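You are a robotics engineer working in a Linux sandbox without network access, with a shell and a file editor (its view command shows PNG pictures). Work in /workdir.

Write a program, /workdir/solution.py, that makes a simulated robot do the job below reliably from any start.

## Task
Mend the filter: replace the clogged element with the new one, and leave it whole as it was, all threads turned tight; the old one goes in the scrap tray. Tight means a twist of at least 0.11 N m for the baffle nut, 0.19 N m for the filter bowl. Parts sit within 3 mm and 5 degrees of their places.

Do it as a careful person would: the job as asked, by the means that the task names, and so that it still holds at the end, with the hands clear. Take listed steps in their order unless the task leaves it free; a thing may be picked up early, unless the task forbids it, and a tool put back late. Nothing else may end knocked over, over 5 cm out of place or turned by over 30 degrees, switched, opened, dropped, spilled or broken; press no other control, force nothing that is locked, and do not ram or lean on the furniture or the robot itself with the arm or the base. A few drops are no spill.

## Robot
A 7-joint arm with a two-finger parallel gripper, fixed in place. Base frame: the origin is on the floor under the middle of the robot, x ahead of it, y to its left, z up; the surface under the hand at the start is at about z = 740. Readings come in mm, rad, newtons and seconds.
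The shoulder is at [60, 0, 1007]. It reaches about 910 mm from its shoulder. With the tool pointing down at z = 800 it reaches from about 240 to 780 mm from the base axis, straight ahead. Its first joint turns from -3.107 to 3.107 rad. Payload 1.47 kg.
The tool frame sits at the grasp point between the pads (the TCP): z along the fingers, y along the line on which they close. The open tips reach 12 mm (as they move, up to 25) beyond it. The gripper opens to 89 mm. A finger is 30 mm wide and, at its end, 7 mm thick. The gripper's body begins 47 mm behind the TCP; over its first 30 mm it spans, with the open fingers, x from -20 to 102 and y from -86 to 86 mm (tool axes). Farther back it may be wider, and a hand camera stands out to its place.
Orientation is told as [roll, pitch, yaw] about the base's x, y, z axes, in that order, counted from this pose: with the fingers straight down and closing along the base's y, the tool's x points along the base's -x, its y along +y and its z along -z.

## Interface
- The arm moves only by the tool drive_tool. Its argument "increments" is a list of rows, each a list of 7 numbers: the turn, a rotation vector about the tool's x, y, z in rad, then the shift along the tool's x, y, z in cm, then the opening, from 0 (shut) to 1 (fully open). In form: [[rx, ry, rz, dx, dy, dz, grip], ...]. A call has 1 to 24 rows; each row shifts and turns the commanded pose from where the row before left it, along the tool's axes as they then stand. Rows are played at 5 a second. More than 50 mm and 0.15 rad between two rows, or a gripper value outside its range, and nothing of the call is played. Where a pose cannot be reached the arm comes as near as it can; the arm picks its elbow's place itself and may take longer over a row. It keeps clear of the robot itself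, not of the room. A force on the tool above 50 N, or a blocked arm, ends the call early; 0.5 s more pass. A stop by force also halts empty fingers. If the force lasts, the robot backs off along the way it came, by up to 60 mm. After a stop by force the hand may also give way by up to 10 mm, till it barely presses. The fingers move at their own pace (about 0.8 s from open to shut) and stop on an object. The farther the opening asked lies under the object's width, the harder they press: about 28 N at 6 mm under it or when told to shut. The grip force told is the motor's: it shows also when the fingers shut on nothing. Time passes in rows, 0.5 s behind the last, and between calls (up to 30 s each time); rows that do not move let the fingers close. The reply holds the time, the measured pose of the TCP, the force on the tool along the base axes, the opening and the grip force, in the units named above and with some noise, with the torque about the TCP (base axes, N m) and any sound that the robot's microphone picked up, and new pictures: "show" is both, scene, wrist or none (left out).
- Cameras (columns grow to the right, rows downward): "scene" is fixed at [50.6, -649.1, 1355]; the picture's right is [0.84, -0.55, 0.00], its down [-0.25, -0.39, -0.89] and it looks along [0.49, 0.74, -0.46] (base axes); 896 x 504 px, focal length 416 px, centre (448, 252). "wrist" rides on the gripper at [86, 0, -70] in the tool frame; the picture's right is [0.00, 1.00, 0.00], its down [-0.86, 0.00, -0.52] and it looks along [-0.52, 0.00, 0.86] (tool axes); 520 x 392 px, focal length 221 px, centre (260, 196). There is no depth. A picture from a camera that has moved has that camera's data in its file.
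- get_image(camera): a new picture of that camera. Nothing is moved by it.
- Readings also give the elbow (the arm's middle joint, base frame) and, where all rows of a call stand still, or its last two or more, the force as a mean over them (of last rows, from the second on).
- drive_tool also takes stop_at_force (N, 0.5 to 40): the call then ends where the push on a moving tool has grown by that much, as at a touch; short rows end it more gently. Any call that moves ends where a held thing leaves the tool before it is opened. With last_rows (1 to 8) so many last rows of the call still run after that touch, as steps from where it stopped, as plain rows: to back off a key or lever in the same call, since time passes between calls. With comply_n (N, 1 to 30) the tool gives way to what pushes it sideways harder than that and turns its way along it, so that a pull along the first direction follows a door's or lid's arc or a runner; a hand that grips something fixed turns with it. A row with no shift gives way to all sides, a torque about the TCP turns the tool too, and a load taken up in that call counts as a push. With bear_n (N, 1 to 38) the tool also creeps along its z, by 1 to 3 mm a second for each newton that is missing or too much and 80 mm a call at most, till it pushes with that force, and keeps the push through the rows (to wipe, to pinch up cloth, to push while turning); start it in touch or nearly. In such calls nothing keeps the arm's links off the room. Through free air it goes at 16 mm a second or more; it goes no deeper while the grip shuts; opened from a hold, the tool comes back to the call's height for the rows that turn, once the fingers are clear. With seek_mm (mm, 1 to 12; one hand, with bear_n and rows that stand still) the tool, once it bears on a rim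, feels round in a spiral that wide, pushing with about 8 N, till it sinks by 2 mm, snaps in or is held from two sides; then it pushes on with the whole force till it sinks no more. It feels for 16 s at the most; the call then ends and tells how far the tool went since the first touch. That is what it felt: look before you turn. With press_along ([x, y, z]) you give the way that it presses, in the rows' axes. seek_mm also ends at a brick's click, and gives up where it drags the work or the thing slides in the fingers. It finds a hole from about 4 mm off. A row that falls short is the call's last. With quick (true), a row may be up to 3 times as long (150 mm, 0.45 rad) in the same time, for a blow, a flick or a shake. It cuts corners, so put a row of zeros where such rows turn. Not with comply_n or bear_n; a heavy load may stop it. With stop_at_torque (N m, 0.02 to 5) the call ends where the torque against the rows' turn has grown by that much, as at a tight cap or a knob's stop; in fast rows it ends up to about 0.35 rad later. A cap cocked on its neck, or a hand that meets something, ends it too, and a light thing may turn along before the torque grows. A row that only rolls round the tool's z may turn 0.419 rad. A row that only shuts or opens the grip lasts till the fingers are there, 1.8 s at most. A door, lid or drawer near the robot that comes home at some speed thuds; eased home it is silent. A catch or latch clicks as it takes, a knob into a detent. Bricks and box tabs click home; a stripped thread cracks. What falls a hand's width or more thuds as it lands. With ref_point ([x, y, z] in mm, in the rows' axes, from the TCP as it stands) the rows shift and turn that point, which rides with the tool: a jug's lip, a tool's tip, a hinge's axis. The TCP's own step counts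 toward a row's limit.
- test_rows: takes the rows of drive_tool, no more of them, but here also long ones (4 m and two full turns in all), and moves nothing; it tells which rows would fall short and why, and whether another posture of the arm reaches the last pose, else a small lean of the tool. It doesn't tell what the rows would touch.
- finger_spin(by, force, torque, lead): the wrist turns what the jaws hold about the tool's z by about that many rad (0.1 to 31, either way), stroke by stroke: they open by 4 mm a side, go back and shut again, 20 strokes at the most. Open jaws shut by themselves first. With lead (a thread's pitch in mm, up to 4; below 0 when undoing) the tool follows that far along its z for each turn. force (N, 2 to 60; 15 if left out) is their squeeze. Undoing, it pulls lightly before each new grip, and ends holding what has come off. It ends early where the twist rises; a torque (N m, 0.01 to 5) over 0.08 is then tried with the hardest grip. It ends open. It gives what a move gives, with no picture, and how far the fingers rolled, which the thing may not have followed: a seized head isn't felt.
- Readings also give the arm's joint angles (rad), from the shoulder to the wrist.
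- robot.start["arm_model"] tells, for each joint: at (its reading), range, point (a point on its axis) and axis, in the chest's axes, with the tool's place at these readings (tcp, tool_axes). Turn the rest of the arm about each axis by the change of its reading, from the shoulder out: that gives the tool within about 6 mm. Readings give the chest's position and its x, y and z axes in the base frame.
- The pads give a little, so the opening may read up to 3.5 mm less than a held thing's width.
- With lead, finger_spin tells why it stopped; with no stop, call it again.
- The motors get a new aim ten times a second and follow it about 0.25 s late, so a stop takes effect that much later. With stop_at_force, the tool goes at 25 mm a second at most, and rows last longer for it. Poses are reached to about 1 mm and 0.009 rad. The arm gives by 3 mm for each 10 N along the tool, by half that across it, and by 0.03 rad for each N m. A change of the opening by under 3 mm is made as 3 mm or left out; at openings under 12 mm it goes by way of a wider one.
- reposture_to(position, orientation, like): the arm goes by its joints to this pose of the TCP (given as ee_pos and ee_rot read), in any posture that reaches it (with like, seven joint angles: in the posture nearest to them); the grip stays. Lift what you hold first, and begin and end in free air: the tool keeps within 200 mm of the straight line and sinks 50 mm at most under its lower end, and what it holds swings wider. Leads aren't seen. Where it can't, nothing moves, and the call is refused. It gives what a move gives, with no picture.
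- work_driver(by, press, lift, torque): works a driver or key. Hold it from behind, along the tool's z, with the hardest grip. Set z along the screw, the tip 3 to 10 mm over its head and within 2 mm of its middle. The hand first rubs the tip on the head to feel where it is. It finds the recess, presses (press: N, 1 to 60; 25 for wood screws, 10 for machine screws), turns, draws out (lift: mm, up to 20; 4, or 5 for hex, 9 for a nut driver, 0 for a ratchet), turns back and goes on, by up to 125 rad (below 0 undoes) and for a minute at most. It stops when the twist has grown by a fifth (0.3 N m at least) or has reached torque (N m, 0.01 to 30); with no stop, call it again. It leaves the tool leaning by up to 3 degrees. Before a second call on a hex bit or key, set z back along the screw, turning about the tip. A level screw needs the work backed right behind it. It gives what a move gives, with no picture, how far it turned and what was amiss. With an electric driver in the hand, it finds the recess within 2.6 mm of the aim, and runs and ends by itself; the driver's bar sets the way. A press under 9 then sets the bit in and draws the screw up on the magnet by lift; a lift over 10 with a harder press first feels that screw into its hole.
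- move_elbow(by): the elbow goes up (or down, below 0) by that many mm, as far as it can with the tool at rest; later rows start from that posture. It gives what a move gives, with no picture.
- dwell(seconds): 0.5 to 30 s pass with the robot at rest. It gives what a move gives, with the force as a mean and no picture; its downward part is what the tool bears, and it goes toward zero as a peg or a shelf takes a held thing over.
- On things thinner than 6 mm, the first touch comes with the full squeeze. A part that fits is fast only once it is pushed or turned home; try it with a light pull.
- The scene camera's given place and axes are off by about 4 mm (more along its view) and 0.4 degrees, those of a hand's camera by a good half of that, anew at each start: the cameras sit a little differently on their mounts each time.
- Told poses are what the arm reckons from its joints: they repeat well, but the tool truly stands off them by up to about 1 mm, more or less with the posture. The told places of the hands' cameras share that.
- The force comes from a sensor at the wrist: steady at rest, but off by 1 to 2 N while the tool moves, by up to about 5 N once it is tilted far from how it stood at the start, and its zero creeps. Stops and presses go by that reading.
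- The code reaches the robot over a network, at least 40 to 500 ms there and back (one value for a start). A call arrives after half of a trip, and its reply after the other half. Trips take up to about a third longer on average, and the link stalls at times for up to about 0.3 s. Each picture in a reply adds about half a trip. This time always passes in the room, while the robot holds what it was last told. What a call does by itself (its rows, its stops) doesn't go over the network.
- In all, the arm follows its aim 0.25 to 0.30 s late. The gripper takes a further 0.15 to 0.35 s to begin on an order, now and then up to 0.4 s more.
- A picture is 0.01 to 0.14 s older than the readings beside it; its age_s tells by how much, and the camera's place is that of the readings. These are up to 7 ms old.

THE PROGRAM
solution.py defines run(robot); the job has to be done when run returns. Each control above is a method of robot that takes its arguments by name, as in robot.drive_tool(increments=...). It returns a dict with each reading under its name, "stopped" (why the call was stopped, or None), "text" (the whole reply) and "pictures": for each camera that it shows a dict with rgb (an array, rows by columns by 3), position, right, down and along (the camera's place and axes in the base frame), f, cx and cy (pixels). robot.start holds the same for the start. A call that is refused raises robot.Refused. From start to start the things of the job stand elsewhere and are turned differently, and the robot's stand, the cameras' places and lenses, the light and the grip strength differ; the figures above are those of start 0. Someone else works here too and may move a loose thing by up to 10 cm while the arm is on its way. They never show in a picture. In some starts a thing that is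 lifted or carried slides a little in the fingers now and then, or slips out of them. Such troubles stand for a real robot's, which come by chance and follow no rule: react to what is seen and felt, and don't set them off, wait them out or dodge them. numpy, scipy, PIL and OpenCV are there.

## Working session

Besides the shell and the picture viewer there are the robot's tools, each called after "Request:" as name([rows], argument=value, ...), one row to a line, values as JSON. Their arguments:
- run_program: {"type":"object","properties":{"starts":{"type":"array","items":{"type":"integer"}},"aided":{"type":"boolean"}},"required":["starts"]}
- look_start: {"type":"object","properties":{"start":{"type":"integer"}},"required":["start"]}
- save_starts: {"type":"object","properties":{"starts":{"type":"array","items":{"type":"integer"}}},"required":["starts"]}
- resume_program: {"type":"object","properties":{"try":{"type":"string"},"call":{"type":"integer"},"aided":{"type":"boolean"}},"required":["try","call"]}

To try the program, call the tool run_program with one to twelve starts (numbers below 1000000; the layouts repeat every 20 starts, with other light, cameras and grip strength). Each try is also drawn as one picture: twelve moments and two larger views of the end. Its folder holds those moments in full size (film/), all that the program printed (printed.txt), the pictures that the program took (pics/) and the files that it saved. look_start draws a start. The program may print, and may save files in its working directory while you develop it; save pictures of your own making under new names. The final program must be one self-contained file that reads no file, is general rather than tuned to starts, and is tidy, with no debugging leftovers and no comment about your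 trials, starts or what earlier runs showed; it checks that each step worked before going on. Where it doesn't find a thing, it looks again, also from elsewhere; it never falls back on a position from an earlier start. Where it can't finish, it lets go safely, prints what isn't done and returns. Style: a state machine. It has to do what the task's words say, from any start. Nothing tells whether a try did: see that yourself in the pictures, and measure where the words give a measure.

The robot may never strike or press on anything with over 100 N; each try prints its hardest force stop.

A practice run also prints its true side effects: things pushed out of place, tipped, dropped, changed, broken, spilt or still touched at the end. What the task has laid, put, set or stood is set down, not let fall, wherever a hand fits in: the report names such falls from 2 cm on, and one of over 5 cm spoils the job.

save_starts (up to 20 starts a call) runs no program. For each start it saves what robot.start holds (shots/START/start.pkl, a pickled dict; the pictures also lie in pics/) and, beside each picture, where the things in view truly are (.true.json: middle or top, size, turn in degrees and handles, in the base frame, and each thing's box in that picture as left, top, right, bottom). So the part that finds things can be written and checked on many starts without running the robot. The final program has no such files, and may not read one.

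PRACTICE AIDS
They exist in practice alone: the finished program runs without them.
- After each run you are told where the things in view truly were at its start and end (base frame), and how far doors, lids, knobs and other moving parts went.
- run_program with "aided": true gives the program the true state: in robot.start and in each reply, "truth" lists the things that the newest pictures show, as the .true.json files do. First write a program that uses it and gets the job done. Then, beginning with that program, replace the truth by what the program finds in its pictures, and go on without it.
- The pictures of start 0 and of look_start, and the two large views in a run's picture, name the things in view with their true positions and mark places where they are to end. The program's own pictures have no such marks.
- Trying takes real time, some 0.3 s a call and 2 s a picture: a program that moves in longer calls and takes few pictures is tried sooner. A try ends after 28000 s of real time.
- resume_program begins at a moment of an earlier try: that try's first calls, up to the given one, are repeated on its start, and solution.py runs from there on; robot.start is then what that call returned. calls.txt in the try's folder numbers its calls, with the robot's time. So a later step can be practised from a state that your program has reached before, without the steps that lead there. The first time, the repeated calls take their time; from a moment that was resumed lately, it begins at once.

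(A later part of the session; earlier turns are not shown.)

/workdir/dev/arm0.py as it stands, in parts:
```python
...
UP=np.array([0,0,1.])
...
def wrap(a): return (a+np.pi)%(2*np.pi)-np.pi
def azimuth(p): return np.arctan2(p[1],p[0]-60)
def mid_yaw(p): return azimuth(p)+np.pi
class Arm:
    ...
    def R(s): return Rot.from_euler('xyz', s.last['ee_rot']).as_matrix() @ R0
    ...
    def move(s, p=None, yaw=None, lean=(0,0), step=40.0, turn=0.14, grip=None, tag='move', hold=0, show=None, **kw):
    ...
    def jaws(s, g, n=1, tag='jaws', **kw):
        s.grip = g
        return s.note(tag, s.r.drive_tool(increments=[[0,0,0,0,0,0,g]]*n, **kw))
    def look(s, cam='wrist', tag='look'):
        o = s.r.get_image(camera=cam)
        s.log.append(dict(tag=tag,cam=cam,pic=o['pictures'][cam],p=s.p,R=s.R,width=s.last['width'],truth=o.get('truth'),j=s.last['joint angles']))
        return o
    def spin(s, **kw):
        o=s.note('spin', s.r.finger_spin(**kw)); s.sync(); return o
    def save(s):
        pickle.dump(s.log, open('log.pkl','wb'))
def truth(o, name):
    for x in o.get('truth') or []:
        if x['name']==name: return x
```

```bash
cd /workdir; for d in $(ls -d runs/* | tail -10); do echo == $d; grep -E "IN HAND|MOVED|tilted|>|Error" $d/printed.txt | cut -c1-160 | tr '\n' ' ' | sed 's/IN HAND//g; s/array//g; s/  */ /g'; echo; done
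```

```text
== runs/009_start0
 (([-0.1, 0.1, 24.3]), 0, 59.0) 27.6 (([-0.4, -0.1, 23.9]), 0, -60.0) 27.6 (([-0.4, 0.2, 23.9]), 0, -60.0) 27.6 (([ 0.7, 0.4, 23.4]), 0, -61.0) 27.6 (([ 0.8, 0.6, 23.6]), 0, -71.0) 27.6 (([ 0.6, -0.6, 23.4]), 0, -71.0) 27.6 (([ 0.8, -0.6, 23.2]), 0, -71.0) 27.6 (([ 1.3, -0.3, 22.2]), 0, -82.0) 27.6 (([ 1.2, 0.2, 23.1]), 0, -82.0) 27.6 
== runs/009_start1
 (([-0.2, 0.1, 24.2]), 0, 117.0) 28.1 (([-0.1, 0.3, 23.9]), 0, -26.0) 28.1 (([-0.5, -0.1, 24.6]), 0, -26.0) 28.1 (([-0.6, 0.2, 22.6]), 0, -26.0) 28.1 (([-0.1, 0. , 23.4]), 0, -36.0) 28.1 (([-0.2, 0.1, 22.8]), 0, -36.0) 28.1 (([-0.1, 0.1, 22.9]), 0, -36.0) 28.1 (([-1.1, 0.3, 22.8]), 0, -48.0) 28.1 (([-0.3, 0.2, 22.7]), 0, -48.0) 28.1 
== runs/009_start2
 (([-0.1, 0.7, 23.8]), 0, -151.0) 27.3 (([-1.1, 1.4, 26.1]), 1, 168.0) 27.3 (([-0.6, 1.7, 25.2]), 0, 168.0) 27.3 (([ 1.8, 2. , 23.8]), 1, 169.0) 27.3 (([ 2.2, 1.5, 23.7]), 1, 158.0) 27.3 (([ 1.9, 1.6, 23.3]), 1, 158.0) 27.3 (([ 0.7, 1.1, 23.7]), 0, 159.0) 27.3 (([ 0.7, 1.2, 23.9]), 1, 147.0) 27.3 (([ 0.1, 1.1, 23. ]), 1, 147.0) 27.3 
== runs/009_start3
 (([-0.4, -0.2, 23.9]), 0, 96.0) 27.7 (([-0.1, -0.2, 23.3]), 0, 126.0) 27.7 (([-0. , -0.3, 23.7]), 0, 126.0) 27.7 (([ 0.8, 0.1, 23.2]), 0, 126.0) 27.7 (([ 0.3, 0.3, 23.2]), 0, 120.0) 27.7 (([ 0.8, 0.1, 22.9]), 0, 120.0) 27.7 (([ 1.4, 0. , 23. ]), 0, 120.0) 27.7 > out of reach, approached as far as the arm can: row 1 (row 1: the arm would meet the robot's body; short by 28.0 mm and 0.052 rad) (([ 1.6, 0.3, 22.9]), 0, 119.0) 27.7 (([ 1. , -0.4, 23. ]), 0, 119.0) 27.7 > out of reach, approached as far as the arm can: row 4 (row 4: the arm would meet the robot's body; short by 30.0 mm and 0.0 rad) 
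== runs/009_start4
 (([-0.2, -0.2, 23.1]), 0, 142.0) 28.1 (([-0.3, 0.8, 23.7]), 0, -125.0) 28.1 (([-0.4, -0. , 23.3]), 0, -124.0) 28.1 MOVED {'name': 'new element', 'centre': [459.0, 199.0, 759.0], 'size': [28.0, 28.0, 38.0], 'yaw': -125.0, 'tilt': 0, 'foot_top_z': [740.0, 778.0]} (([ 2.1, 0.7, 22.6]), 0, -125.0) 28.1 (([ 1. , 0.8, 22.4]), 0, -135.0) 28.1 (([ 1.1, 0.5, 22.7]), 0, -135.0) 28.1 (([ 0.2, 0.7, 23.3]), 0, -135.0) 27.5 (([-0.1, -0.2, 23.4]), 0, -147.0) 27.5 (([ 0.7, 0. , 23.2]), 0, -147.0) 27.5 
== runs/009_start5
 (([-1.1, -0.9, 22.9]), 0, -130.0) 27.6 (([-0.2, 0.4, 21.2]), 0, 23.0) 27.6 (([-0.3, 1.8, 22.1]), 0, 23.0) 27.2 (([-1.1, 0.9, 23.5]), 0, 22.0) 27.2 (([-0.8, 0.9, 23.4]), 0, 12.0) 27.2 (([-0.3, 1.9, 22.4]), 0, 12.0) 27.2 MOVED {'name': 'new element', 'centre': [305.0, 150.0, 759.0], 'size': [28.0, 28.0, 38.0], 'yaw': 12.0, 'tilt': 0, 'foot_top_z': [740.0, 778.0]} (([-0.1, 0.5, 23.2]), 0, 11.0) 27.2 (([-0.1, 0.9, 23. ]), 0, 0.0) 27.2 (([-0.2, 1.1, 22.8]), 0, 0.0) 27.2 
== runs/009_start6
 (([-0.8, 0.4, 24.5]), 0, -110.0) 27.1 (([-1.2, 0.1, 24.4]), 0, 108.0) 27.1 (([-0.8, 0.4, 24.1]), 0, 108.0) 27.1 MOVED {'name': 'new element', 'centre': [314.0, 250.0, 759.0], 'size': [28.0, 28.0, 38.0], 'yaw': 108.0, 'tilt': 0, 'foot_top_z': [740.0, 778.0]} (([ 0.2, -0.4, 22.8]), 0, 109.0) 27.1 (([-0.3, -0.7, 23.1]), 0, 99.0) 27.1 (([-0.3, -0.3, 22.9]), 0, 99.0) 27.1 (([ 1.1, -0.6, 23.1]), 0, 100.0) 27.1 (([ 0.6, -0.3, 22.3]), 0, 88.0) 27.1 (([ 1.1, 0.3, 23. ]), 0, 88.0) 27.1 
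== runs/009_start7
 (([ 0.3, -0.1, 23.2]), 0, 112.0) 27.0 (([-0.8, -0.2, 22.8]), 0, 108.0) 27.0 (([-0.4, 0.2, 22.8]), 0, 108.0) 27.0 (([ 0.2, -0.2, 22.7]), 0, 108.0) 27.0 (([ 0.2, 0.2, 23.1]), 0, 98.0) 27.0 (([ 0.6, 0. , 23. ]), 0, 98.0) 27.0 (([-0.9, 0.2, 23. ]), 0, 98.0) 27.0 (([-0.9, -0.3, 22.6]), 0, 86.0) 27.0 (([-0.8, 0.4, 22.7]), 0, 86.0) 27.0 
== runs/009_start8
 (([-0. , -0.6, 25.1]), 0, -177.0) 27.6 (([ 0.7, -0.4, 25. ]), 0, -161.0) 27.6 (([-0. , 0.1, 24.5]), 0, -161.0) 27.6 (([ 0.2, 0.3, 22.8]), 0, -161.0) 28.0 > heard: thud (([ 0. , -3.5, 191.5]), 90, 140.0) 17.6 tilted {'name': 'new element', 'centre': [382.0, 118.0, 754.0], 'size': [28.0, 28.0, 38.0], 'yaw': 140.0, 'tilt': 90, 'foot_top_z': [735.0, 773.0]} 
== runs/009_start9
 (([ 0.4, -0.3, 24.1]), 0, 43.0) 28.0 > heard: thud (([ 34.7, -58.4, 182.7]), 166, 122.0) 18.0 MOVED {'name': 'new element', 'centre': [308.0, 375.0, 754.0], 'size': [28.0, 28.0, 38.0], 'yaw': -162.0, 'tilt': 90, 'foot_top_z': [737.0, 771.0]} tilted {'name': 'new element', 'centre': [308.0, 375.0, 754.0], 'size': [28.0, 28.0, 38.0], 'yaw': -162.0, 'tilt': 90, 'foot_top_z': [737.0, 771.0]} 
```

```bash
cd /workdir; cat > dev/show.py <<'EOF'
import sys,pickle,numpy as np,cv2
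def load(run): return pickle.load(open(f'/workdir/runs/{run}/log.pkl','rb'))
def sheet(items,cols,sc=1.0,out='/workdir/pics/m.png',crop=None):
    ims=[]
    for lab,im in items:
        if crop: im=im[crop[1]:crop[3],crop[0]:crop[2]]
        im=cv2.resize(np.ascontiguousarray(im),None,fx=sc,fy=sc,interpolation=cv2.INTER_AREA if sc<1 else cv2.INTER_CUBIC)
        if im.ndim==2: im=np.dstack([im]*3)
        cv2.putText(im,lab,(2,11),cv2.FONT_HERSHEY_SIMPLEX,0.4,(255,255,0),1); ims.append(im)
    h=max(i.shape[0] for i in ims); w=max(i.shape[1] for i in ims)
    M=np.zeros((h*((len(ims)+cols-1)//cols),w*cols,3),np.uint8)
    for k,i in enumerate(ims): M[(k//cols)*h:(k//cols)*h+i.shape[0],(k%cols)*w:(k%cols)*w+i.shape[1]]=i
    cv2.imwrite(out,M[:,:,::-1])
EOF
cd dev; python3 -c "
from show import *
it=[]
for s in (2,3,8,9):
    L=[l for l in load(f'009_start{s}') if l['cam']=='wrist']
    for k in (1,3,5,9 if s<8 else -2, 10 if s<8 else -1):
        it.append((f'{s} '+L[k]['tag'],L[k]['pic']['rgb']))
sheet(it,5,0.75)
"
```

```text
(no output)
```

View /workdir/pics/m.png

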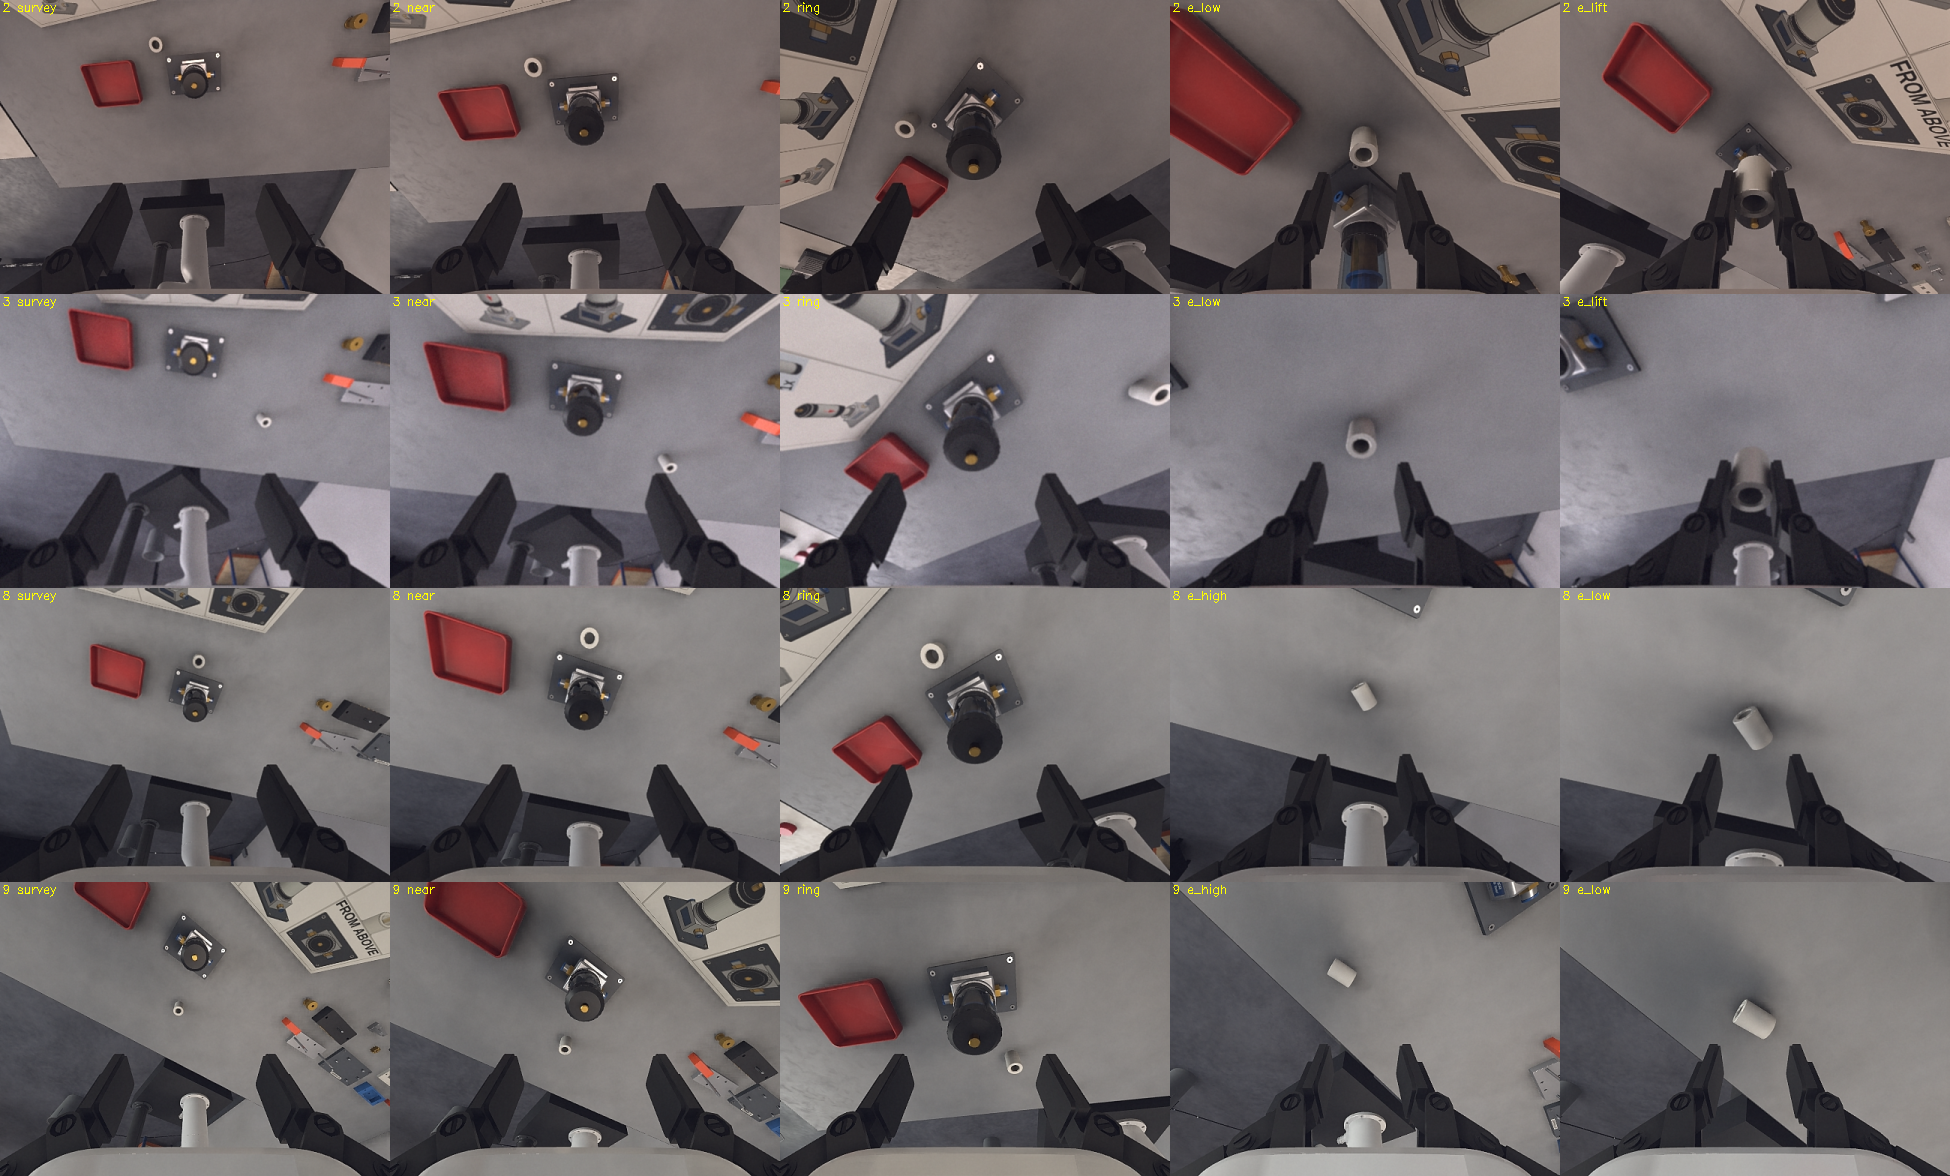

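```bash
cd /workdir; cat dev/arm0.py > solution.py; cat >> solution.py <<'EOF'
def run(robot):
    a = Arm(robot); a.quiet=True
    C=robot.start['pictures']['scene']['position']
    p=np.array([400,-230,1080.])
    d=p-C; v=np.arctan2(d[1],d[0])
    y=mid_yaw(p)
    y1=y+wrap(v+np.pi/2-y); y2=y+wrap(v+np.pi-y)
    a.move(p,y1,hold=2,show='both',tag='side')
    a.move(p,y1,hold=5,grip=0.3,show='both',tag='side')
    a.move(p,y2,hold=2,show='both',tag='front')
    for g in (0.0,0.5,0.75,1.0):
        a.move(p,y2,hold=6,grip=g,show='both',tag='front')
    a.save()
EOF
```

```text
(no output)
```

Request:
run_program(starts=[0])

```text
start 0: the program ran to its end; ended at 25 s after 7 calls; force stops 0; side effects: none; picture: runs/010_start0/film.png
truly, at the start (base frame, mm): new element middle [407.0, 313.0, 759.0], turned 60.0 degrees; baffle nut middle [550.0, 250.0, 846.0], turned -90.0 degrees; filter bowl middle [550.0, 250.0, 838.0], turned -90.0 degrees; clogged element middle [550.0, 250.0, 819.0], turned -90.0 degrees; scrap top [545.0, 450.0, 744.0], turned -90.0 degrees; gripper finger middle [550.0, -98.0, 770.0], turned -90.0 degrees; arm plate middle [530.0, -220.0, 780.0], turned -87.0 degrees; knurled nut middle [625.0, -95.0, 755.0], turned -90.0 degrees; servo drive middle [625.0, -220.0, 764.0], turned -92.0 degrees
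truly, at the end (base frame, mm): new element middle [407.0, 313.0, 759.0], turned 60.0 degrees; baffle nut middle [550.0, 250.0, 846.0], turned -90.0 degrees; filter bowl middle [550.0, 250.0, 838.0], turned -90.0 degrees; clogged element middle [550.0, 250.0, 819.0], turned -90.0 degrees; scrap top [545.0, 450.0, 744.0], turned -90.0 degrees; arm plate middle [530.0, -220.0, 780.0], turned -87.0 degrees; gripper finger middle [550.0, -98.0, 770.0], turned -90.0 degrees; servo drive middle [625.0, -220.0, 764.0], turned -92.0 degrees; knurled nut middle [625.0, -95.0, 755.0], turned -90.0 degrees
```

```bash
cd /workdir/dev; python3 -c "
from show import *
L=[l for l in load('010_start0') if l['cam']=='scene']
it=[]
for k,l in enumerate(L):
    if k in (3,5): continue
    P=l['pic']; R=l['R']; ax=0 if l['tag']=='side' else 1
    s=3.0
    a=np.arange(-120,130,1/s) if ax==0 else np.arange(-110,110,1/s); z=np.arange(-290,40,1/s)
    A,Z=np.meshgrid(a,z); W=l['p']+A[...,None]*R[:,ax]+Z[...,None]*R[:,2]-P['position']
    u=P['f']*(W@P['right'])/(W@P['along'])+P['cx']-.5; v=P['f']*(W@P['down'])/(W@P['along'])+P['cy']-.5
    im=cv2.remap(P['rgb'],u.astype('f4'),v.astype('f4'),cv2.INTER_CUBIC); im=(255*(im/255)**.65).astype('u1')
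    for t in range(-120,130,20):
        x=int((t-a[0])*s); cv2.line(im,(x,0),(x,2000),(0,255,0) if t==0 else (0,120,160),1); cv2.putText(im,str(t),(x,28),0,.4,(255,255,0))
    for t in range(-280,40,20):
        x=int((t-z[0])*s); cv2.line(im,(0,x),(2000,x),(0,255,0) if t==0 else (0,120,160),1); cv2.putText(im,str(t),(0,x),0,.4,(255,255,0))
    it.append((l['tag']+str(l['width']),im))
sheet([it[1],it[3],it[4]],3,0.85)
"
```

```text
(no output)
```

View /workdir/pics/m.png

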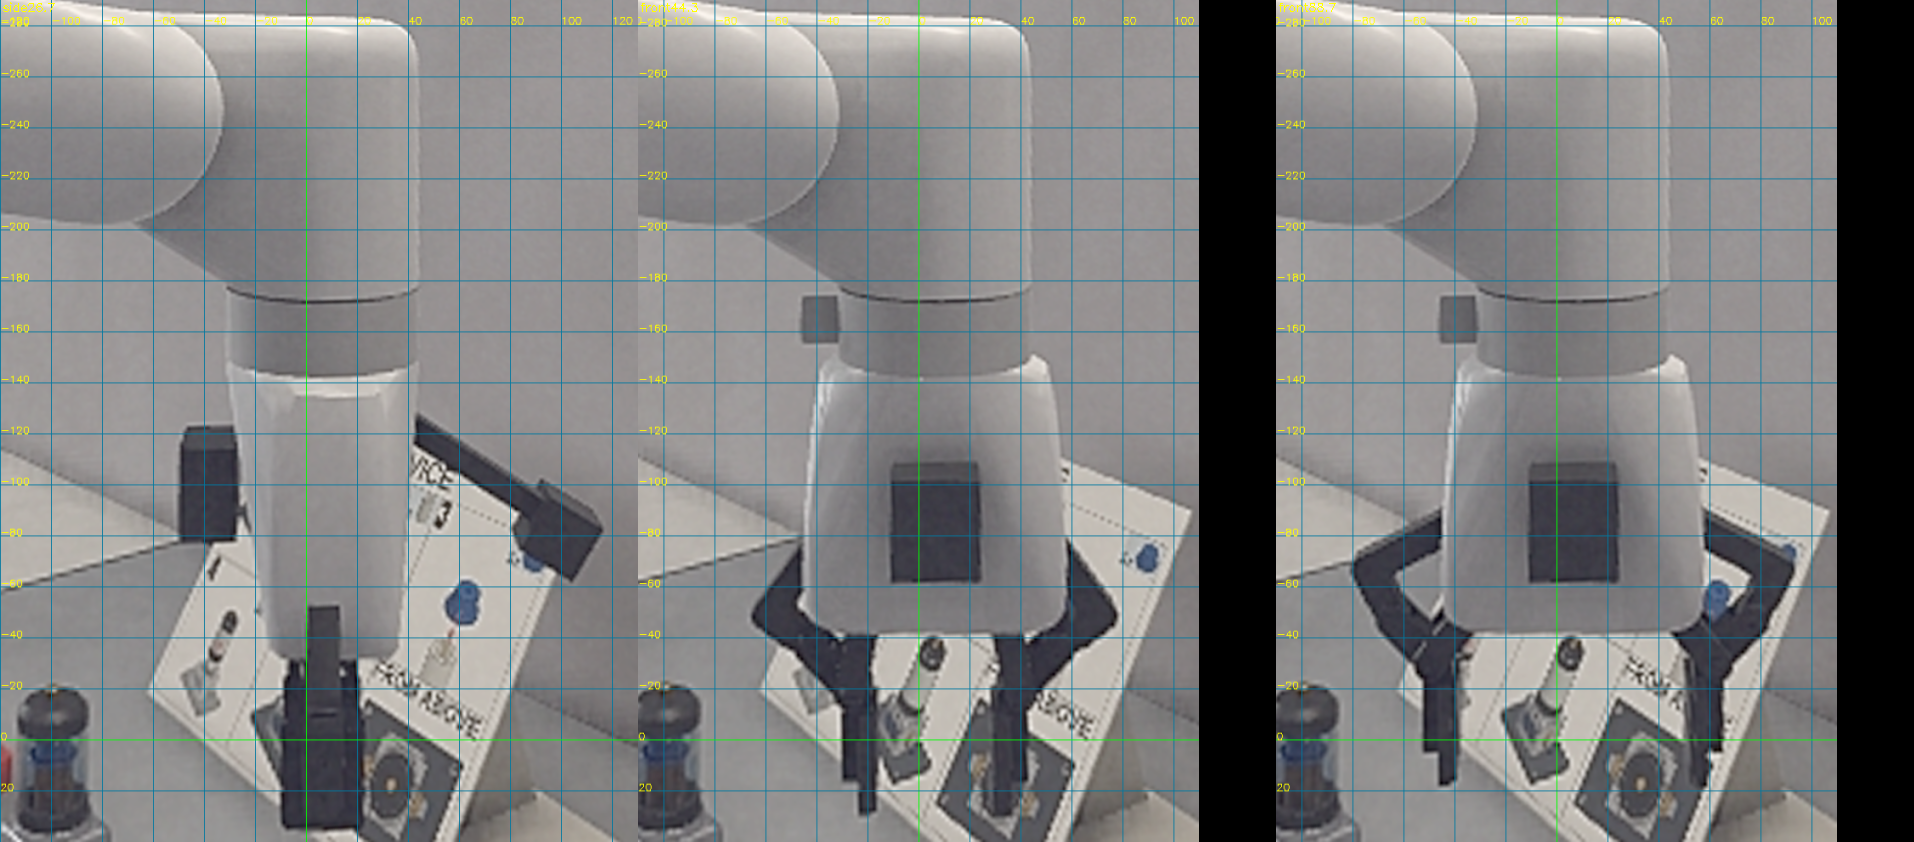

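```bash
cd /workdir; cat dev/arm0.py > solution.py; cat >> solution.py <<'EOF'
import builtins
def run(robot):
    f=open('trace.txt','w'); global print
    print=lambda *x: builtins.print(*x,file=f,flush=True)
    a = Arm(robot)
    try: go(a,robot)
    finally: a.save()
def go(a,robot):
    T={t['name']:t for t in robot.start['truth']}
    def upd(o):
        for t in o.get('truth') or []: T[t['name']]=t
        return o
    def pos(n): return np.array(T[n]['centre'])*[1,1,0]
    def shot(p,y,tag,**k): return upd(a.move(p,y,hold=2,show='wrist',tag=tag,**k))
    def rel(n,o):
        t=truth(o,n); print('   IN HAND',n, t and (np.round(a.R.T@(np.array(t['centre'])-a.p),1), t['tilt']), a.last['width']); return a.last['grip_force']>10 and not o['stopped']
    def after_drop(n):
        robot.dwell(seconds=3)
        p=a.p*[1,1,0]; shot(p+[0,0,1050],mid_yaw(p),'dropped_'+n,grip=1.0); upd(a.look('scene'))
        p=pos(n); print('   FELL',T[n]); builtins.print('fell',n,T[n]['centre'],T[n]['tilt'],'from',np.round(a.p))
        if T[n]['centre'][2]>700 and 330<np.hypot(p[0],p[1])<760:
            shot(p+[0,0,940],mid_yaw(p),'fallen_hi_'+n)
            if np.linalg.norm(p-c)>150: shot(p+[0,0,870 if 'bowl' in n else 830],mid_yaw(p),'fallen_lo_'+n,stop_at_force=10)
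        a.move(a.p*[1,1,0]+[0,0,980])
    def undo(p,lead):
        for i in range(8):
            a.move(p*[1,1,0]+[0,0,a.p[2]],None)
            o=a.spin(by=-31,force=30,lead=-lead)
            if o['stopped']: break
    c=pos('filter bowl'); az=azimuth(c); y=mid_yaw(c)
    for z in (az-0.55, az, az+0.55):
        p=np.array([60+560*np.cos(z),560*np.sin(z),1120]); shot(p,mid_yaw(p),'survey')
    shot(c+[0,0,1000],y,'near')
    for k in (-1.5,-0.5,0.5,1.5): shot(c+[0,0,930],y+k*np.pi/2,'ring')
    S=[np.array([x,yy,0.]) for x in range(380,620,20) for yy in range(-100,600,20)]
    u=np.array([np.cos(np.radians(T['filter bowl']['yaw']+90)),np.sin(np.radians(T['filter bowl']['yaw']+90)),0]); v=np.cross(UP,u)
    tray=np.array(T['scrap']['top'])*[1,1,0]
    S=[c+i*u+j*v for i in range(-220,1,10) for j in range(-220,221,10)]
    S=[s for s in S if np.linalg.norm(s-c)>160 and np.linalg.norm(s-tray)>140 and np.linalg.norm(s-pos('new element'))>140 and np.hypot(*s[:2])>400]
    B=min(S,key=lambda s:np.linalg.norm(s-c)); S=[s for s in S if np.linalg.norm(s-B)>150] or S; D=min(S,key=lambda s:np.linalg.norm(s-c))
    a.move(c+[0,0,930],y); shot(c+[0,0,872],y,'bowl_around',grip=0.8,step=15)
    undo(c,2); y0=a.yaw
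    n='filter bowl'
    ok=rel(n,shot(a.p,None,'held_bowl_on',grip=0)) and rel(n,shot(a.p*[1,1,0]+[0,0,960],None,'held_bowl_up',step=15)) and rel(n,shot(B+[0,0,960],mid_yaw(B),'held_bowl')) and rel(n,shot(B+[0,0,840],None,'held_bowl'))
    if ok:
        a.move(B+[0,0,810],step=2,stop_at_force=4); a.jaws(0.85); shot(B+[0,0,885],None,'parked_bowl'); a.move(B+[0,0,960])
    else: after_drop(n)
    shot(c+[0,0,960],y,'nut_on_hi',grip=0.5); shot(c+[0,0,900],y,'nut_on'); shot(c+[0,0,867],y,'nut_around',step=10)
    undo(c,1); n='baffle nut'
    ok=rel(n,shot(a.p,None,'held_nut_on',grip=0)) and rel(n,shot(a.p*[1,1,0]+[0,0,890],None,'held_nut_up',step=15)) and rel(n,shot(D+[0,0,890],mid_yaw(D),'held_nut'))
    a.jaws(0.6); after_drop(n)
    shot(c+[0,0,980],y,'old_on_hi',grip=0.5); shot(c+[0,0,890],y,'old_on'); shot(c+[0,0,842],y,'old_around',step=10); a.jaws(0); n='clogged element'
    ok=rel(n,shot(c+[0,0,900],None,'held_old_up',step=15)) and rel(n,shot(D+[0,30,900],mid_yaw(D),'held_old'))
    a.jaws(0.6); after_drop(n)
    a.move(c+[0,0,980],y); shot(c+[0,0,890],y,'bare'); shot(c+[0,0,890],y+1.5,'bare'); a.move(c+[0,0,980],y)
    n='new element'
    for i in range(2):
        e=pos(n); d=e-c; away=np.arctan2(d[1],d[0])+np.pi
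        ye=mid_yaw(e)+np.clip(wrap(away-mid_yaw(e)),-2.6,2.6) if np.linalg.norm(d)<150 else mid_yaw(e)
        a.move(e+[0,0,980],ye,grip=0.55); shot(e+[0,0,825],ye,'new_lo')
        if np.linalg.norm(pos(n)-e)<3: break
        a.move(e+[0,0,980])
    if T[n]['tilt']<10:
        shot(e+[0,0,782],ye,'new_around',step=8,stop_at_force=8); a.jaws(0)
        ok=rel(n,shot(e+[0,0,905],None,'held_new')) and rel(n,shot(c+[0,0,905],y,'held_new_over'))
        if ok:
            a.move(c+[0,0,835],step=3,stop_at_force=4); a.jaws(0.5); z=a.p[2]; shot(c+[0,0,890],None,'new_on'); a.move(c+[0,0,z],step=10); a.jaws(0)
            ok=rel(n,shot(c+[0,0,900],None,'held_new_over',step=15)) and rel(n,shot(D+[20,-20,900],mid_yaw(D),'held_new'))
        a.jaws(0.6); after_drop(n)
    n='filter bowl'; a.move(B+[0,0,980],mid_yaw(B),grip=0.85); shot(B+[0,0,885],None,'parked_bowl')
    if T[n]['tilt']<10:
        e=pos(n); shot(e+[0,0,885],None,'parked_bowl'); shot(e+[0,0,824],None,'bowl_around',step=10,stop_at_force=10); a.jaws(0)
        ok=rel(n,shot(e+[0,0,950],None,'held_bowl')) and rel(n,shot(c+[0,0,950],y,'held_bowl_over')) and rel(n,shot(c+[0,0,890],y,'held_bowl_over',step=10,stop_at_force=5)) and rel(n,shot(c+[0,0,950],y,'held_bowl_over',step=10)) and rel(n,shot(B+[0,0,950],mid_yaw(B),'held_bowl'))
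        a.jaws(1.0); after_drop(n)
EOF
```

```text
(no output)
```

Request:
run_program(starts=[10,11,12,13,14,15,16,17,18,19,23,28], aided=true)

```text
start 10: the program ran to its end; ended at 467 s after 91 calls; force stops 0; side effects: af clogged was dropped, not set down; picture: runs/011_start10/film.png
truly, at the start (base frame, mm): new element middle [608.0, 300.0, 759.0], turned -78.0 degrees; baffle nut middle [550.0, 200.0, 846.0], turned -90.0 degrees; filter bowl middle [550.0, 200.0, 838.0], turned -90.0 degrees; clogged element middle [550.0, 200.0, 819.0], turned -90.0 degrees; scrap top [447.0, 158.0, 744.0], turned -77.0 degrees; scrap tray middle [447.0, 158.0, 755.0], turned -77.0 degrees
truly, at the end (base frame, mm): new element middle [514.0, 304.0, 754.0], turned -128.0 degrees; baffle nut middle [470.0, 340.0, 748.0], turned 119.0 degrees; filter bowl middle [523.0, 72.0, 766.0], turned -179.0 degrees; clogged element middle [505.0, 433.0, 754.0], turned 17.0 degrees; scrap top [437.0, 159.0, 744.0], turned -81.0 degrees; scrap tray middle [437.0, 159.0, 755.0], turned -81.0 degrees; gripper finger middle [550.0, -148.0, 770.0], turned -90.0 degrees; knurled nut middle [625.0, -145.0, 755.0], turned -90.0 degrees; leaflet middle [826.0, 110.0, 873.0], turned -80.0 degrees; arm plate middle [530.0, -270.0, 780.0], turned -87.0 degrees; servo drive middle [625.0, -270.0, 764.0], turned -92.0 degrees
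fell baffle nut [470.0, 340.0, 748.0] 0 from [ 471.  339. 1050.]
fell clogged element [505.0, 433.0, 754.0] 90 from [ 470.  369. 1050.]
fell new element [514.0, 304.0, 754.0] 90 from [ 489.  320. 1050.]
fell filter bowl [523.0, 72.0, 766.0] 91 from [ 539.   41. 1050.]

start 11: the program ran to its end; ended at 449 s after 95 calls; force stops 0; side effects: af clogged was dropped, not set down; picture: runs/011_start11/film.png
truly, at the start (base frame, mm): new element middle [584.0, 129.0, 759.0], turned 125.0 degrees; baffle nut middle [550.0, 300.0, 846.0], turned -90.0 degrees; filter bowl middle [550.0, 300.0, 838.0], turned -90.0 degrees; clogged element middle [550.0, 300.0, 819.0], turned -90.0 degrees; scrap top [545.0, 500.0, 744.0], turned -90.0 degrees
truly, at the end (base frame, mm): new element middle [632.0, 155.0, 754.0], turned -4.0 degrees; baffle nut middle [437.0, 166.0, 748.0], turned -53.0 degrees; filter bowl middle [446.0, 301.0, 766.0], turned 79.0 degrees; clogged element middle [466.0, 250.0, 754.0], turned -171.0 degrees; scrap top [545.0, 500.0, 744.0], turned -90.0 degrees; scrap tray middle [545.0, 500.0, 755.0], turned -90.0 degrees; leaflet middle [746.0, 240.0, 873.0], turned -94.0 degrees; gripper finger middle [550.0, -48.0, 770.0], turned -90.0 degrees; knurled nut middle [625.0, -45.0, 755.0], turned -90.0 degrees
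fell baffle nut [438.0, 163.0, 748.0] 180 from [ 441.  139. 1050.]
fell clogged element [403.0, 244.0, 754.0] 90 from [ 440.  170. 1050.]
fell new element [632.0, 155.0, 754.0] 90 from [ 460.  121. 1050.]
fell filter bowl [446.0, 301.0, 766.0] 91 from [ 390.  290. 1049.]

start 12: the program ran to its end; ended at 228 s after 81 calls; force stops 4, the hardest at 68 N; side effects: none; picture: runs/011_start12/film.png
truly, at the start (base frame, mm): new element middle [626.0, 86.0, 759.0], turned 58.0 degrees; baffle nut middle [550.0, 150.0, 846.0], turned -90.0 degrees; filter bowl middle [550.0, 150.0, 838.0], turned -90.0 degrees; clogged element middle [550.0, 150.0, 819.0], turned -90.0 degrees; scrap top [545.0, 350.0, 744.0], turned -90.0 degrees; gripper finger middle [550.0, -198.0, 770.0], turned -90.0 degrees; knurled nut middle [625.0, -195.0, 755.0], turned -90.0 degrees
truly, at the end (base frame, mm): baffle nut middle [550.0, 150.0, 846.0], turned -90.0 degrees; filter bowl middle [550.0, 150.0, 838.0], turned -88.0 degrees; clogged element middle [550.0, 150.0, 819.0], turned -90.0 degrees; scrap top [545.0, 350.0, 744.0], turned -90.0 degrees; scrap tray middle [545.0, 350.0, 755.0], turned -90.0 degrees; leaflet middle [796.0, 286.0, 873.0], turned -90.0 degrees; gripper finger middle [550.0, -198.0, 770.0], turned -90.0 degrees; knurled nut middle [625.0, -195.0, 755.0], turned -90.0 degrees
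fell baffle nut [550.0, 150.0, 846.0] 0 from [ 512.   83. 1051.]
fell clogged element [550.0, 150.0, 819.0] 0 from [ 541.  145. 1050.]
fell new element [899.0, -383.0, 757.0] 90 from [ 490.   -9. 1050.]
fell filter bowl [550.0, 150.0, 838.0] 0 from [ 548.  149. 1050.]

start 13: the program ran to its end; ended at 378 s after 78 calls; force stops 6, the hardest at 58 N; side effects: none; picture: runs/011_start13/film.png
truly, at the start (base frame, mm): new element middle [503.0, 67.0, 759.0], turned -158.0 degrees; baffle nut middle [600.0, 250.0, 846.0], turned -90.0 degrees; filter bowl middle [600.0, 250.0, 838.0], turned -90.0 degrees; clogged element middle [600.0, 250.0, 819.0], turned -90.0 degrees; scrap top [595.0, 450.0, 744.0], turned -90.0 degrees
truly, at the end (base frame, mm): new element middle [466.0, -102.0, 754.0], turned 168.0 degrees; baffle nut middle [600.0, 250.0, 846.0], turned -90.0 degrees; filter bowl middle [600.0, 250.0, 842.0], turned 126.0 degrees; clogged element middle [600.0, 250.0, 819.0], turned -90.0 degrees; scrap top [595.0, 450.0, 744.0], turned -90.0 degrees; scrap tray middle [595.0, 450.0, 755.0], turned -90.0 degrees; leaflet middle [912.0, 230.0, 873.0], turned -100.0 degrees; gripper finger middle [600.0, -98.0, 770.0], turned -90.0 degrees; knurled nut middle [675.0, -95.0, 755.0], turned -90.0 degrees
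fell filter bowl [600.0, 250.0, 842.0] 0 from [ 597.  248. 1050.]
fell baffle nut [600.0, 250.0, 846.0] 0 from [ 598.  252. 1050.]
fell clogged element [600.0, 250.0, 819.0] 0 from [ 599.  249. 1051.]
fell new element [466.0, -102.0, 754.0] 90 from [ 580.  212. 1050.]
fell filter bowl [600.0, 250.0, 842.0] 0 from [ 598.  246. 1049.]

start 14: the program ran to its end; ended at 471 s after 97 calls; force stops 0; side effects: gr finger0 tipped; gr finger0 was pushed out of place; af clogged was dropped, not set down; picture: runs/011_start14/film.png
truly, at the start (base frame, mm): new element middle [475.0, 364.0, 759.0], turned 11.0 degrees; baffle nut middle [550.0, 300.0, 846.0], turned -90.0 degrees; filter bowl middle [550.0, 300.0, 838.0], turned -90.0 degrees; clogged element middle [550.0, 300.0, 819.0], turned -90.0 degrees; scrap top [545.0, 500.0, 744.0], turned -90.0 degrees; scrap tray middle [545.0, 500.0, 755.0], turned -90.0 degrees
truly, at the end (base frame, mm): new element middle [508.0, 189.0, 754.0], turned -112.0 degrees; baffle nut middle [412.0, 213.0, 748.0], turned -24.0 degrees; filter bowl middle [575.0, -64.0, 766.0], turned -180.0 degrees; clogged element middle [488.0, 139.0, 754.0], turned -145.0 degrees; scrap top [545.0, 500.0, 744.0], turned -90.0 degrees; knurled nut middle [627.0, -47.0, 755.0], turned -89.0 degrees; gripper finger middle [514.0, -52.0, 749.0], turned -87.0 degrees; servo drive middle [625.0, -170.0, 764.0], turned -92.0 degrees; arm plate middle [530.0, -170.0, 780.0], turned -87.0 degrees; rack jaw middle [695.0, -305.0, 759.0], turned -94.0 degrees
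fell baffle nut [412.0, 213.0, 748.0] 180 from [ 411.  220. 1050.]
fell clogged element [488.0, 139.0, 754.0] 90 from [ 412.  250. 1050.]
fell new element [508.0, 189.0, 754.0] 90 from [ 429.  201. 1049.]
fell filter bowl [575.0, -64.0, 766.0] 91 from [ 537.  141. 1050.]

start 15: the program ran to its end; ended at 457 s after 95 calls; force stops 0; side effects: af clogged was dropped, not set down; picture: runs/011_start15/film.png
truly, at the start (base frame, mm): new element middle [449.0, -15.0, 759.0], turned -55.0 degrees; baffle nut middle [550.0, 200.0, 846.0], turned -90.0 degrees; filter bowl middle [550.0, 200.0, 838.0], turned -90.0 degrees; clogged element middle [550.0, 200.0, 819.0], turned -90.0 degrees; scrap top [545.0, 400.0, 744.0], turned -90.0 degrees; scrap tray middle [545.0, 400.0, 755.0], turned -90.0 degrees
truly, at the end (base frame, mm): new element middle [469.0, 318.0, 754.0], turned -92.0 degrees; baffle nut middle [410.0, 339.0, 748.0], turned 130.0 degrees; filter bowl middle [497.0, 24.0, 766.0], turned -150.0 degrees; clogged element middle [415.0, 431.0, 754.0], turned -2.0 degrees; scrap top [545.0, 400.0, 744.0], turned -90.0 degrees; gripper finger middle [550.0, -148.0, 770.0], turned -90.0 degrees; knurled nut middle [625.0, -145.0, 755.0], turned -90.0 degrees; leaflet middle [779.0, 67.0, 873.0], turned -91.0 degrees; arm plate middle [530.0, -270.0, 780.0], turned -87.0 degrees; servo drive middle [625.0, -270.0, 764.0], turned -92.0 degrees; scrap tray middle [545.0, 400.0, 755.0], turned -90.0 degrees
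fell baffle nut [411.0, 339.0, 748.0] 0 from [ 410.  340. 1050.]
fell clogged element [415.0, 431.0, 754.0] 90 from [ 409.  370. 1050.]
fell new element [469.0, 318.0, 754.0] 90 from [ 428.  320. 1049.]
fell filter bowl [497.0, 24.0, 766.0] 91 from [ 387.  191. 1049.]

start 16: the program ran to its end; ended at 470 s after 88 calls; force stops 0; side effects: af clogged was dropped, not set down; picture: runs/011_start16/film.png
truly, at the start (base frame, mm): new element middle [521.0, 320.0, 759.0], turned 154.0 degrees; baffle nut middle [650.0, 250.0, 846.0], turned -90.0 degrees; filter bowl middle [650.0, 250.0, 838.0], turned -90.0 degrees; clogged element middle [650.0, 250.0, 819.0], turned -90.0 degrees; scrap top [645.0, 450.0, 744.0], turned -90.0 degrees
truly, at the end (base frame, mm): new element middle [557.0, 302.0, 759.0], turned 134.0 degrees; baffle nut middle [478.0, 228.0, 755.0], turned 45.0 degrees; filter bowl middle [640.0, 90.0, 790.0], turned -109.0 degrees; clogged element middle [538.0, 135.0, 759.0], turned -92.0 degrees; scrap top [645.0, 450.0, 744.0], turned -90.0 degrees; gripper finger middle [650.0, -98.0, 770.0], turned -90.0 degrees; knurled nut middle [725.0, -95.0, 755.0], turned -90.0 degrees; leaflet middle [871.0, 300.0, 873.0], turned -73.0 degrees; arm plate middle [630.0, -220.0, 780.0], turned -87.0 degrees; servo drive middle [725.0, -220.0, 764.0], turned -92.0 degrees; scrap tray middle [645.0, 450.0, 755.0], turned -90.0 degrees
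fell baffle nut [502.0, 211.0, 755.0] 110 from [ 510.  168. 1050.]
fell clogged element [538.0, 135.0, 759.0] 0 from [ 510.  199. 1050.]
fell new element [557.0, 302.0, 759.0] 0 from [ 569.  294. 1050.]
fell filter bowl [640.0, 90.0, 790.0] 0 from [ 640.   89. 1049.]

start 17: the program ran to its end; ended at 328 s after 79 calls; force stops 5, the hardest at 71 N; side effects: none; picture: runs/011_start17/film.png
truly, at the start (base frame, mm): new element middle [382.0, 197.0, 759.0], turned -19.0 degrees; baffle nut middle [550.0, 250.0, 846.0], turned -90.0 degrees; filter bowl middle [550.0, 250.0, 838.0], turned -90.0 degrees; clogged element middle [550.0, 250.0, 819.0], turned -90.0 degrees; scrap top [545.0, 450.0, 744.0], turned -90.0 degrees; gripper finger middle [550.0, -98.0, 770.0], turned -90.0 degrees; knurled nut middle [625.0, -95.0, 755.0], turned -90.0 degrees
truly, at the end (base frame, mm): new element middle [450.0, 223.0, 754.0], turned 138.0 degrees; baffle nut middle [550.0, 250.0, 846.0], turned -89.0 degrees; filter bowl middle [550.0, 250.0, 842.0], turned 78.0 degrees; clogged element middle [550.0, 250.0, 819.0], turned -90.0 degrees; scrap top [545.0, 450.0, 744.0], turned -90.0 degrees; scrap tray middle [545.0, 450.0, 755.0], turned -90.0 degrees; leaflet middle [873.0, 211.0, 873.0], turned -81.0 degrees; gripper finger middle [550.0, -98.0, 770.0], turned -90.0 degrees; knurled nut middle [625.0, -95.0, 755.0], turned -90.0 degrees
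fell baffle nut [550.0, 250.0, 846.0] 0 from [ 540.  262. 1049.]
fell clogged element [550.0, 250.0, 819.0] 0 from [ 550.  258. 1047.]
fell new element [450.0, 223.0, 754.0] 90 from [ 515.  232. 1050.]
fell filter bowl [550.0, 250.0, 842.0] 0 from [ 547.  248. 1050.]

start 18: the program ran to its end; ended at 503 s after 96 calls; force stops 0; side effects: af clogged was dropped, not set down; picture: runs/011_start18/film.png
truly, at the start (base frame, mm): new element middle [506.0, 114.0, 759.0], turned 126.0 degrees; baffle nut middle [600.0, 250.0, 846.0], turned -90.0 degrees; filter bowl middle [600.0, 250.0, 838.0], turned -90.0 degrees; clogged element middle [600.0, 250.0, 819.0], turned -90.0 degrees; scrap top [595.0, 450.0, 744.0], turned -90.0 degrees; scrap tray middle [595.0, 450.0, 755.0], turned -90.0 degrees
truly, at the end (base frame, mm): new element middle [477.0, 383.0, 759.0], turned 146.0 degrees; baffle nut middle [426.0, 400.0, 748.0], turned -71.0 degrees; filter bowl middle [440.0, 240.0, 790.0], turned -82.0 degrees; clogged element middle [414.0, 526.0, 754.0], turned 58.0 degrees; scrap top [595.0, 450.0, 744.0], turned -90.0 degrees; scrap tray middle [595.0, 450.0, 755.0], turned -90.0 degrees; gripper finger middle [600.0, -98.0, 770.0], turned -90.0 degrees
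fell baffle nut [432.0, 404.0, 748.0] 0 from [ 459.  389. 1051.]
fell clogged element [414.0, 526.0, 754.0] 90 from [ 459.  418. 1050.]
fell new element [477.0, 383.0, 759.0] 0 from [ 478.  372. 1050.]
fell filter bowl [440.0, 240.0, 790.0] 0 from [ 439.  240. 1050.]

start 19: the program ran to its end; ended at 504 s after 90 calls; force stops 0; side effects: af clogged was dropped, not set down; picture: runs/011_start19/film.png
truly, at the start (base frame, mm): new element middle [515.0, 89.0, 759.0], turned -104.0 degrees; baffle nut middle [600.0, 300.0, 846.0], turned -90.0 degrees; filter bowl middle [600.0, 300.0, 838.0], turned -90.0 degrees; clogged element middle [600.0, 300.0, 819.0], turned -90.0 degrees; scrap top [595.0, 500.0, 744.0], turned -90.0 degrees
truly, at the end (base frame, mm): new element middle [459.0, 440.0, 754.0], turned -130.0 degrees; baffle nut middle [505.0, 408.0, 748.0], turned 10.0 degrees; filter bowl middle [484.0, 312.0, 766.0], turned -64.0 degrees; clogged element middle [666.0, 384.0, 754.0], turned -134.0 degrees; scrap top [595.0, 500.0, 744.0], turned -90.0 degrees; scrap tray middle [595.0, 500.0, 755.0], turned -90.0 degrees; leaflet middle [805.0, 388.0, 873.0], turned -83.0 degrees; gripper finger middle [600.0, -48.0, 770.0], turned -90.0 degrees
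fell baffle nut [505.0, 408.0, 748.0] 0 from [ 485.  415. 1050.]
fell clogged element [666.0, 384.0, 754.0] 90 from [ 461.  470. 1050.]
fell new element [459.0, 440.0, 754.0] 90 from [ 482.  420. 1050.]
fell filter bowl [484.0, 312.0, 766.0] 91 from [ 441.  290. 1050.]

start 23: the program ran to its end; ended at 516 s after 97 calls; force stops 0; side effects: af clogged was dropped, not set down; picture: runs/011_start23/film.png
truly, at the start (base frame, mm): new element middle [485.0, 250.0, 759.0], turned 96.0 degrees; baffle nut middle [424.0, 495.0, 846.0], turned -45.0 degrees; filter bowl middle [424.0, 495.0, 838.0], turned -45.0 degrees; clogged element middle [424.0, 495.0, 819.0], turned -45.0 degrees; scrap top [279.0, 633.0, 744.0], turned -45.0 degrees; scrap tray middle [279.0, 633.0, 755.0], turned -45.0 degrees
truly, at the end (base frame, mm): new element middle [337.0, 426.0, 754.0], turned -73.0 degrees; baffle nut middle [226.0, 496.0, 748.0], turned -31.0 degrees; filter bowl middle [284.0, 408.0, 766.0], turned -168.0 degrees; clogged element middle [224.0, 548.0, 759.0], turned -25.0 degrees; scrap top [279.0, 633.0, 744.0], turned -45.0 degrees; scrap tray middle [279.0, 633.0, 755.0], turned -45.0 degrees; leaflet middle [553.0, 630.0, 873.0], turned -38.0 degrees
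fell baffle nut [227.0, 496.0, 748.0] 0 from [ 225.  496. 1050.]
fell clogged element [224.0, 548.0, 759.0] 0 from [ 226.  525. 1050.]
fell new element [339.0, 419.0, 754.0] 90 from [ 245.  476. 1051.]
fell filter bowl [284.0, 408.0, 766.0] 91 from [ 318.  377. 1051.]

start 28: the program ran to its end; ended at 492 s after 93 calls; force stops 0; side effects: af clogged was dropped, not set down; picture: runs/011_start28/film.png
truly, at the start (base frame, mm): new element middle [630.0, 166.0, 759.0], turned -177.0 degrees; baffle nut middle [550.0, 150.0, 846.0], turned -90.0 degrees; filter bowl middle [550.0, 150.0, 838.0], turned -90.0 degrees; clogged element middle [550.0, 150.0, 819.0], turned -90.0 degrees; scrap top [545.0, 350.0, 744.0], turned -90.0 degrees; gripper finger middle [550.0, -198.0, 770.0], turned -90.0 degrees; knurled nut middle [625.0, -195.0, 755.0], turned -90.0 degrees; arm plate middle [530.0, -320.0, 780.0], turned -87.0 degrees; servo drive middle [625.0, -320.0, 764.0], turned -92.0 degrees
truly, at the end (base frame, mm): new element middle [538.0, -121.0, 759.0], turned 169.0 degrees; baffle nut middle [543.0, 19.0, 748.0], turned -83.0 degrees; filter bowl middle [387.0, -82.0, 766.0], turned 6.0 degrees; clogged element middle [467.0, 27.0, 754.0], turned 32.0 degrees; scrap top [545.0, 350.0, 744.0], turned -90.0 degrees; gripper finger middle [550.0, -198.0, 770.0], turned -90.0 degrees; knurled nut middle [625.0, -195.0, 755.0], turned -90.0 degrees; arm plate middle [530.0, -320.0, 780.0], turned -87.0 degrees; servo drive middle [625.0, -320.0, 764.0], turned -92.0 degrees
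fell baffle nut [543.0, 18.0, 748.0] 0 from [ 5.40e+02 -1.00e+00  1.05e+03]
fell clogged element [467.0, 27.0, 754.0] 90 from [ 540.   20. 1050.]
fell new element [538.0, -121.0, 759.0] 180 from [ 558.  -29. 1051.]
fell filter bowl [387.0, -82.0, 766.0] 91 from [ 388.  142. 1049.]
```

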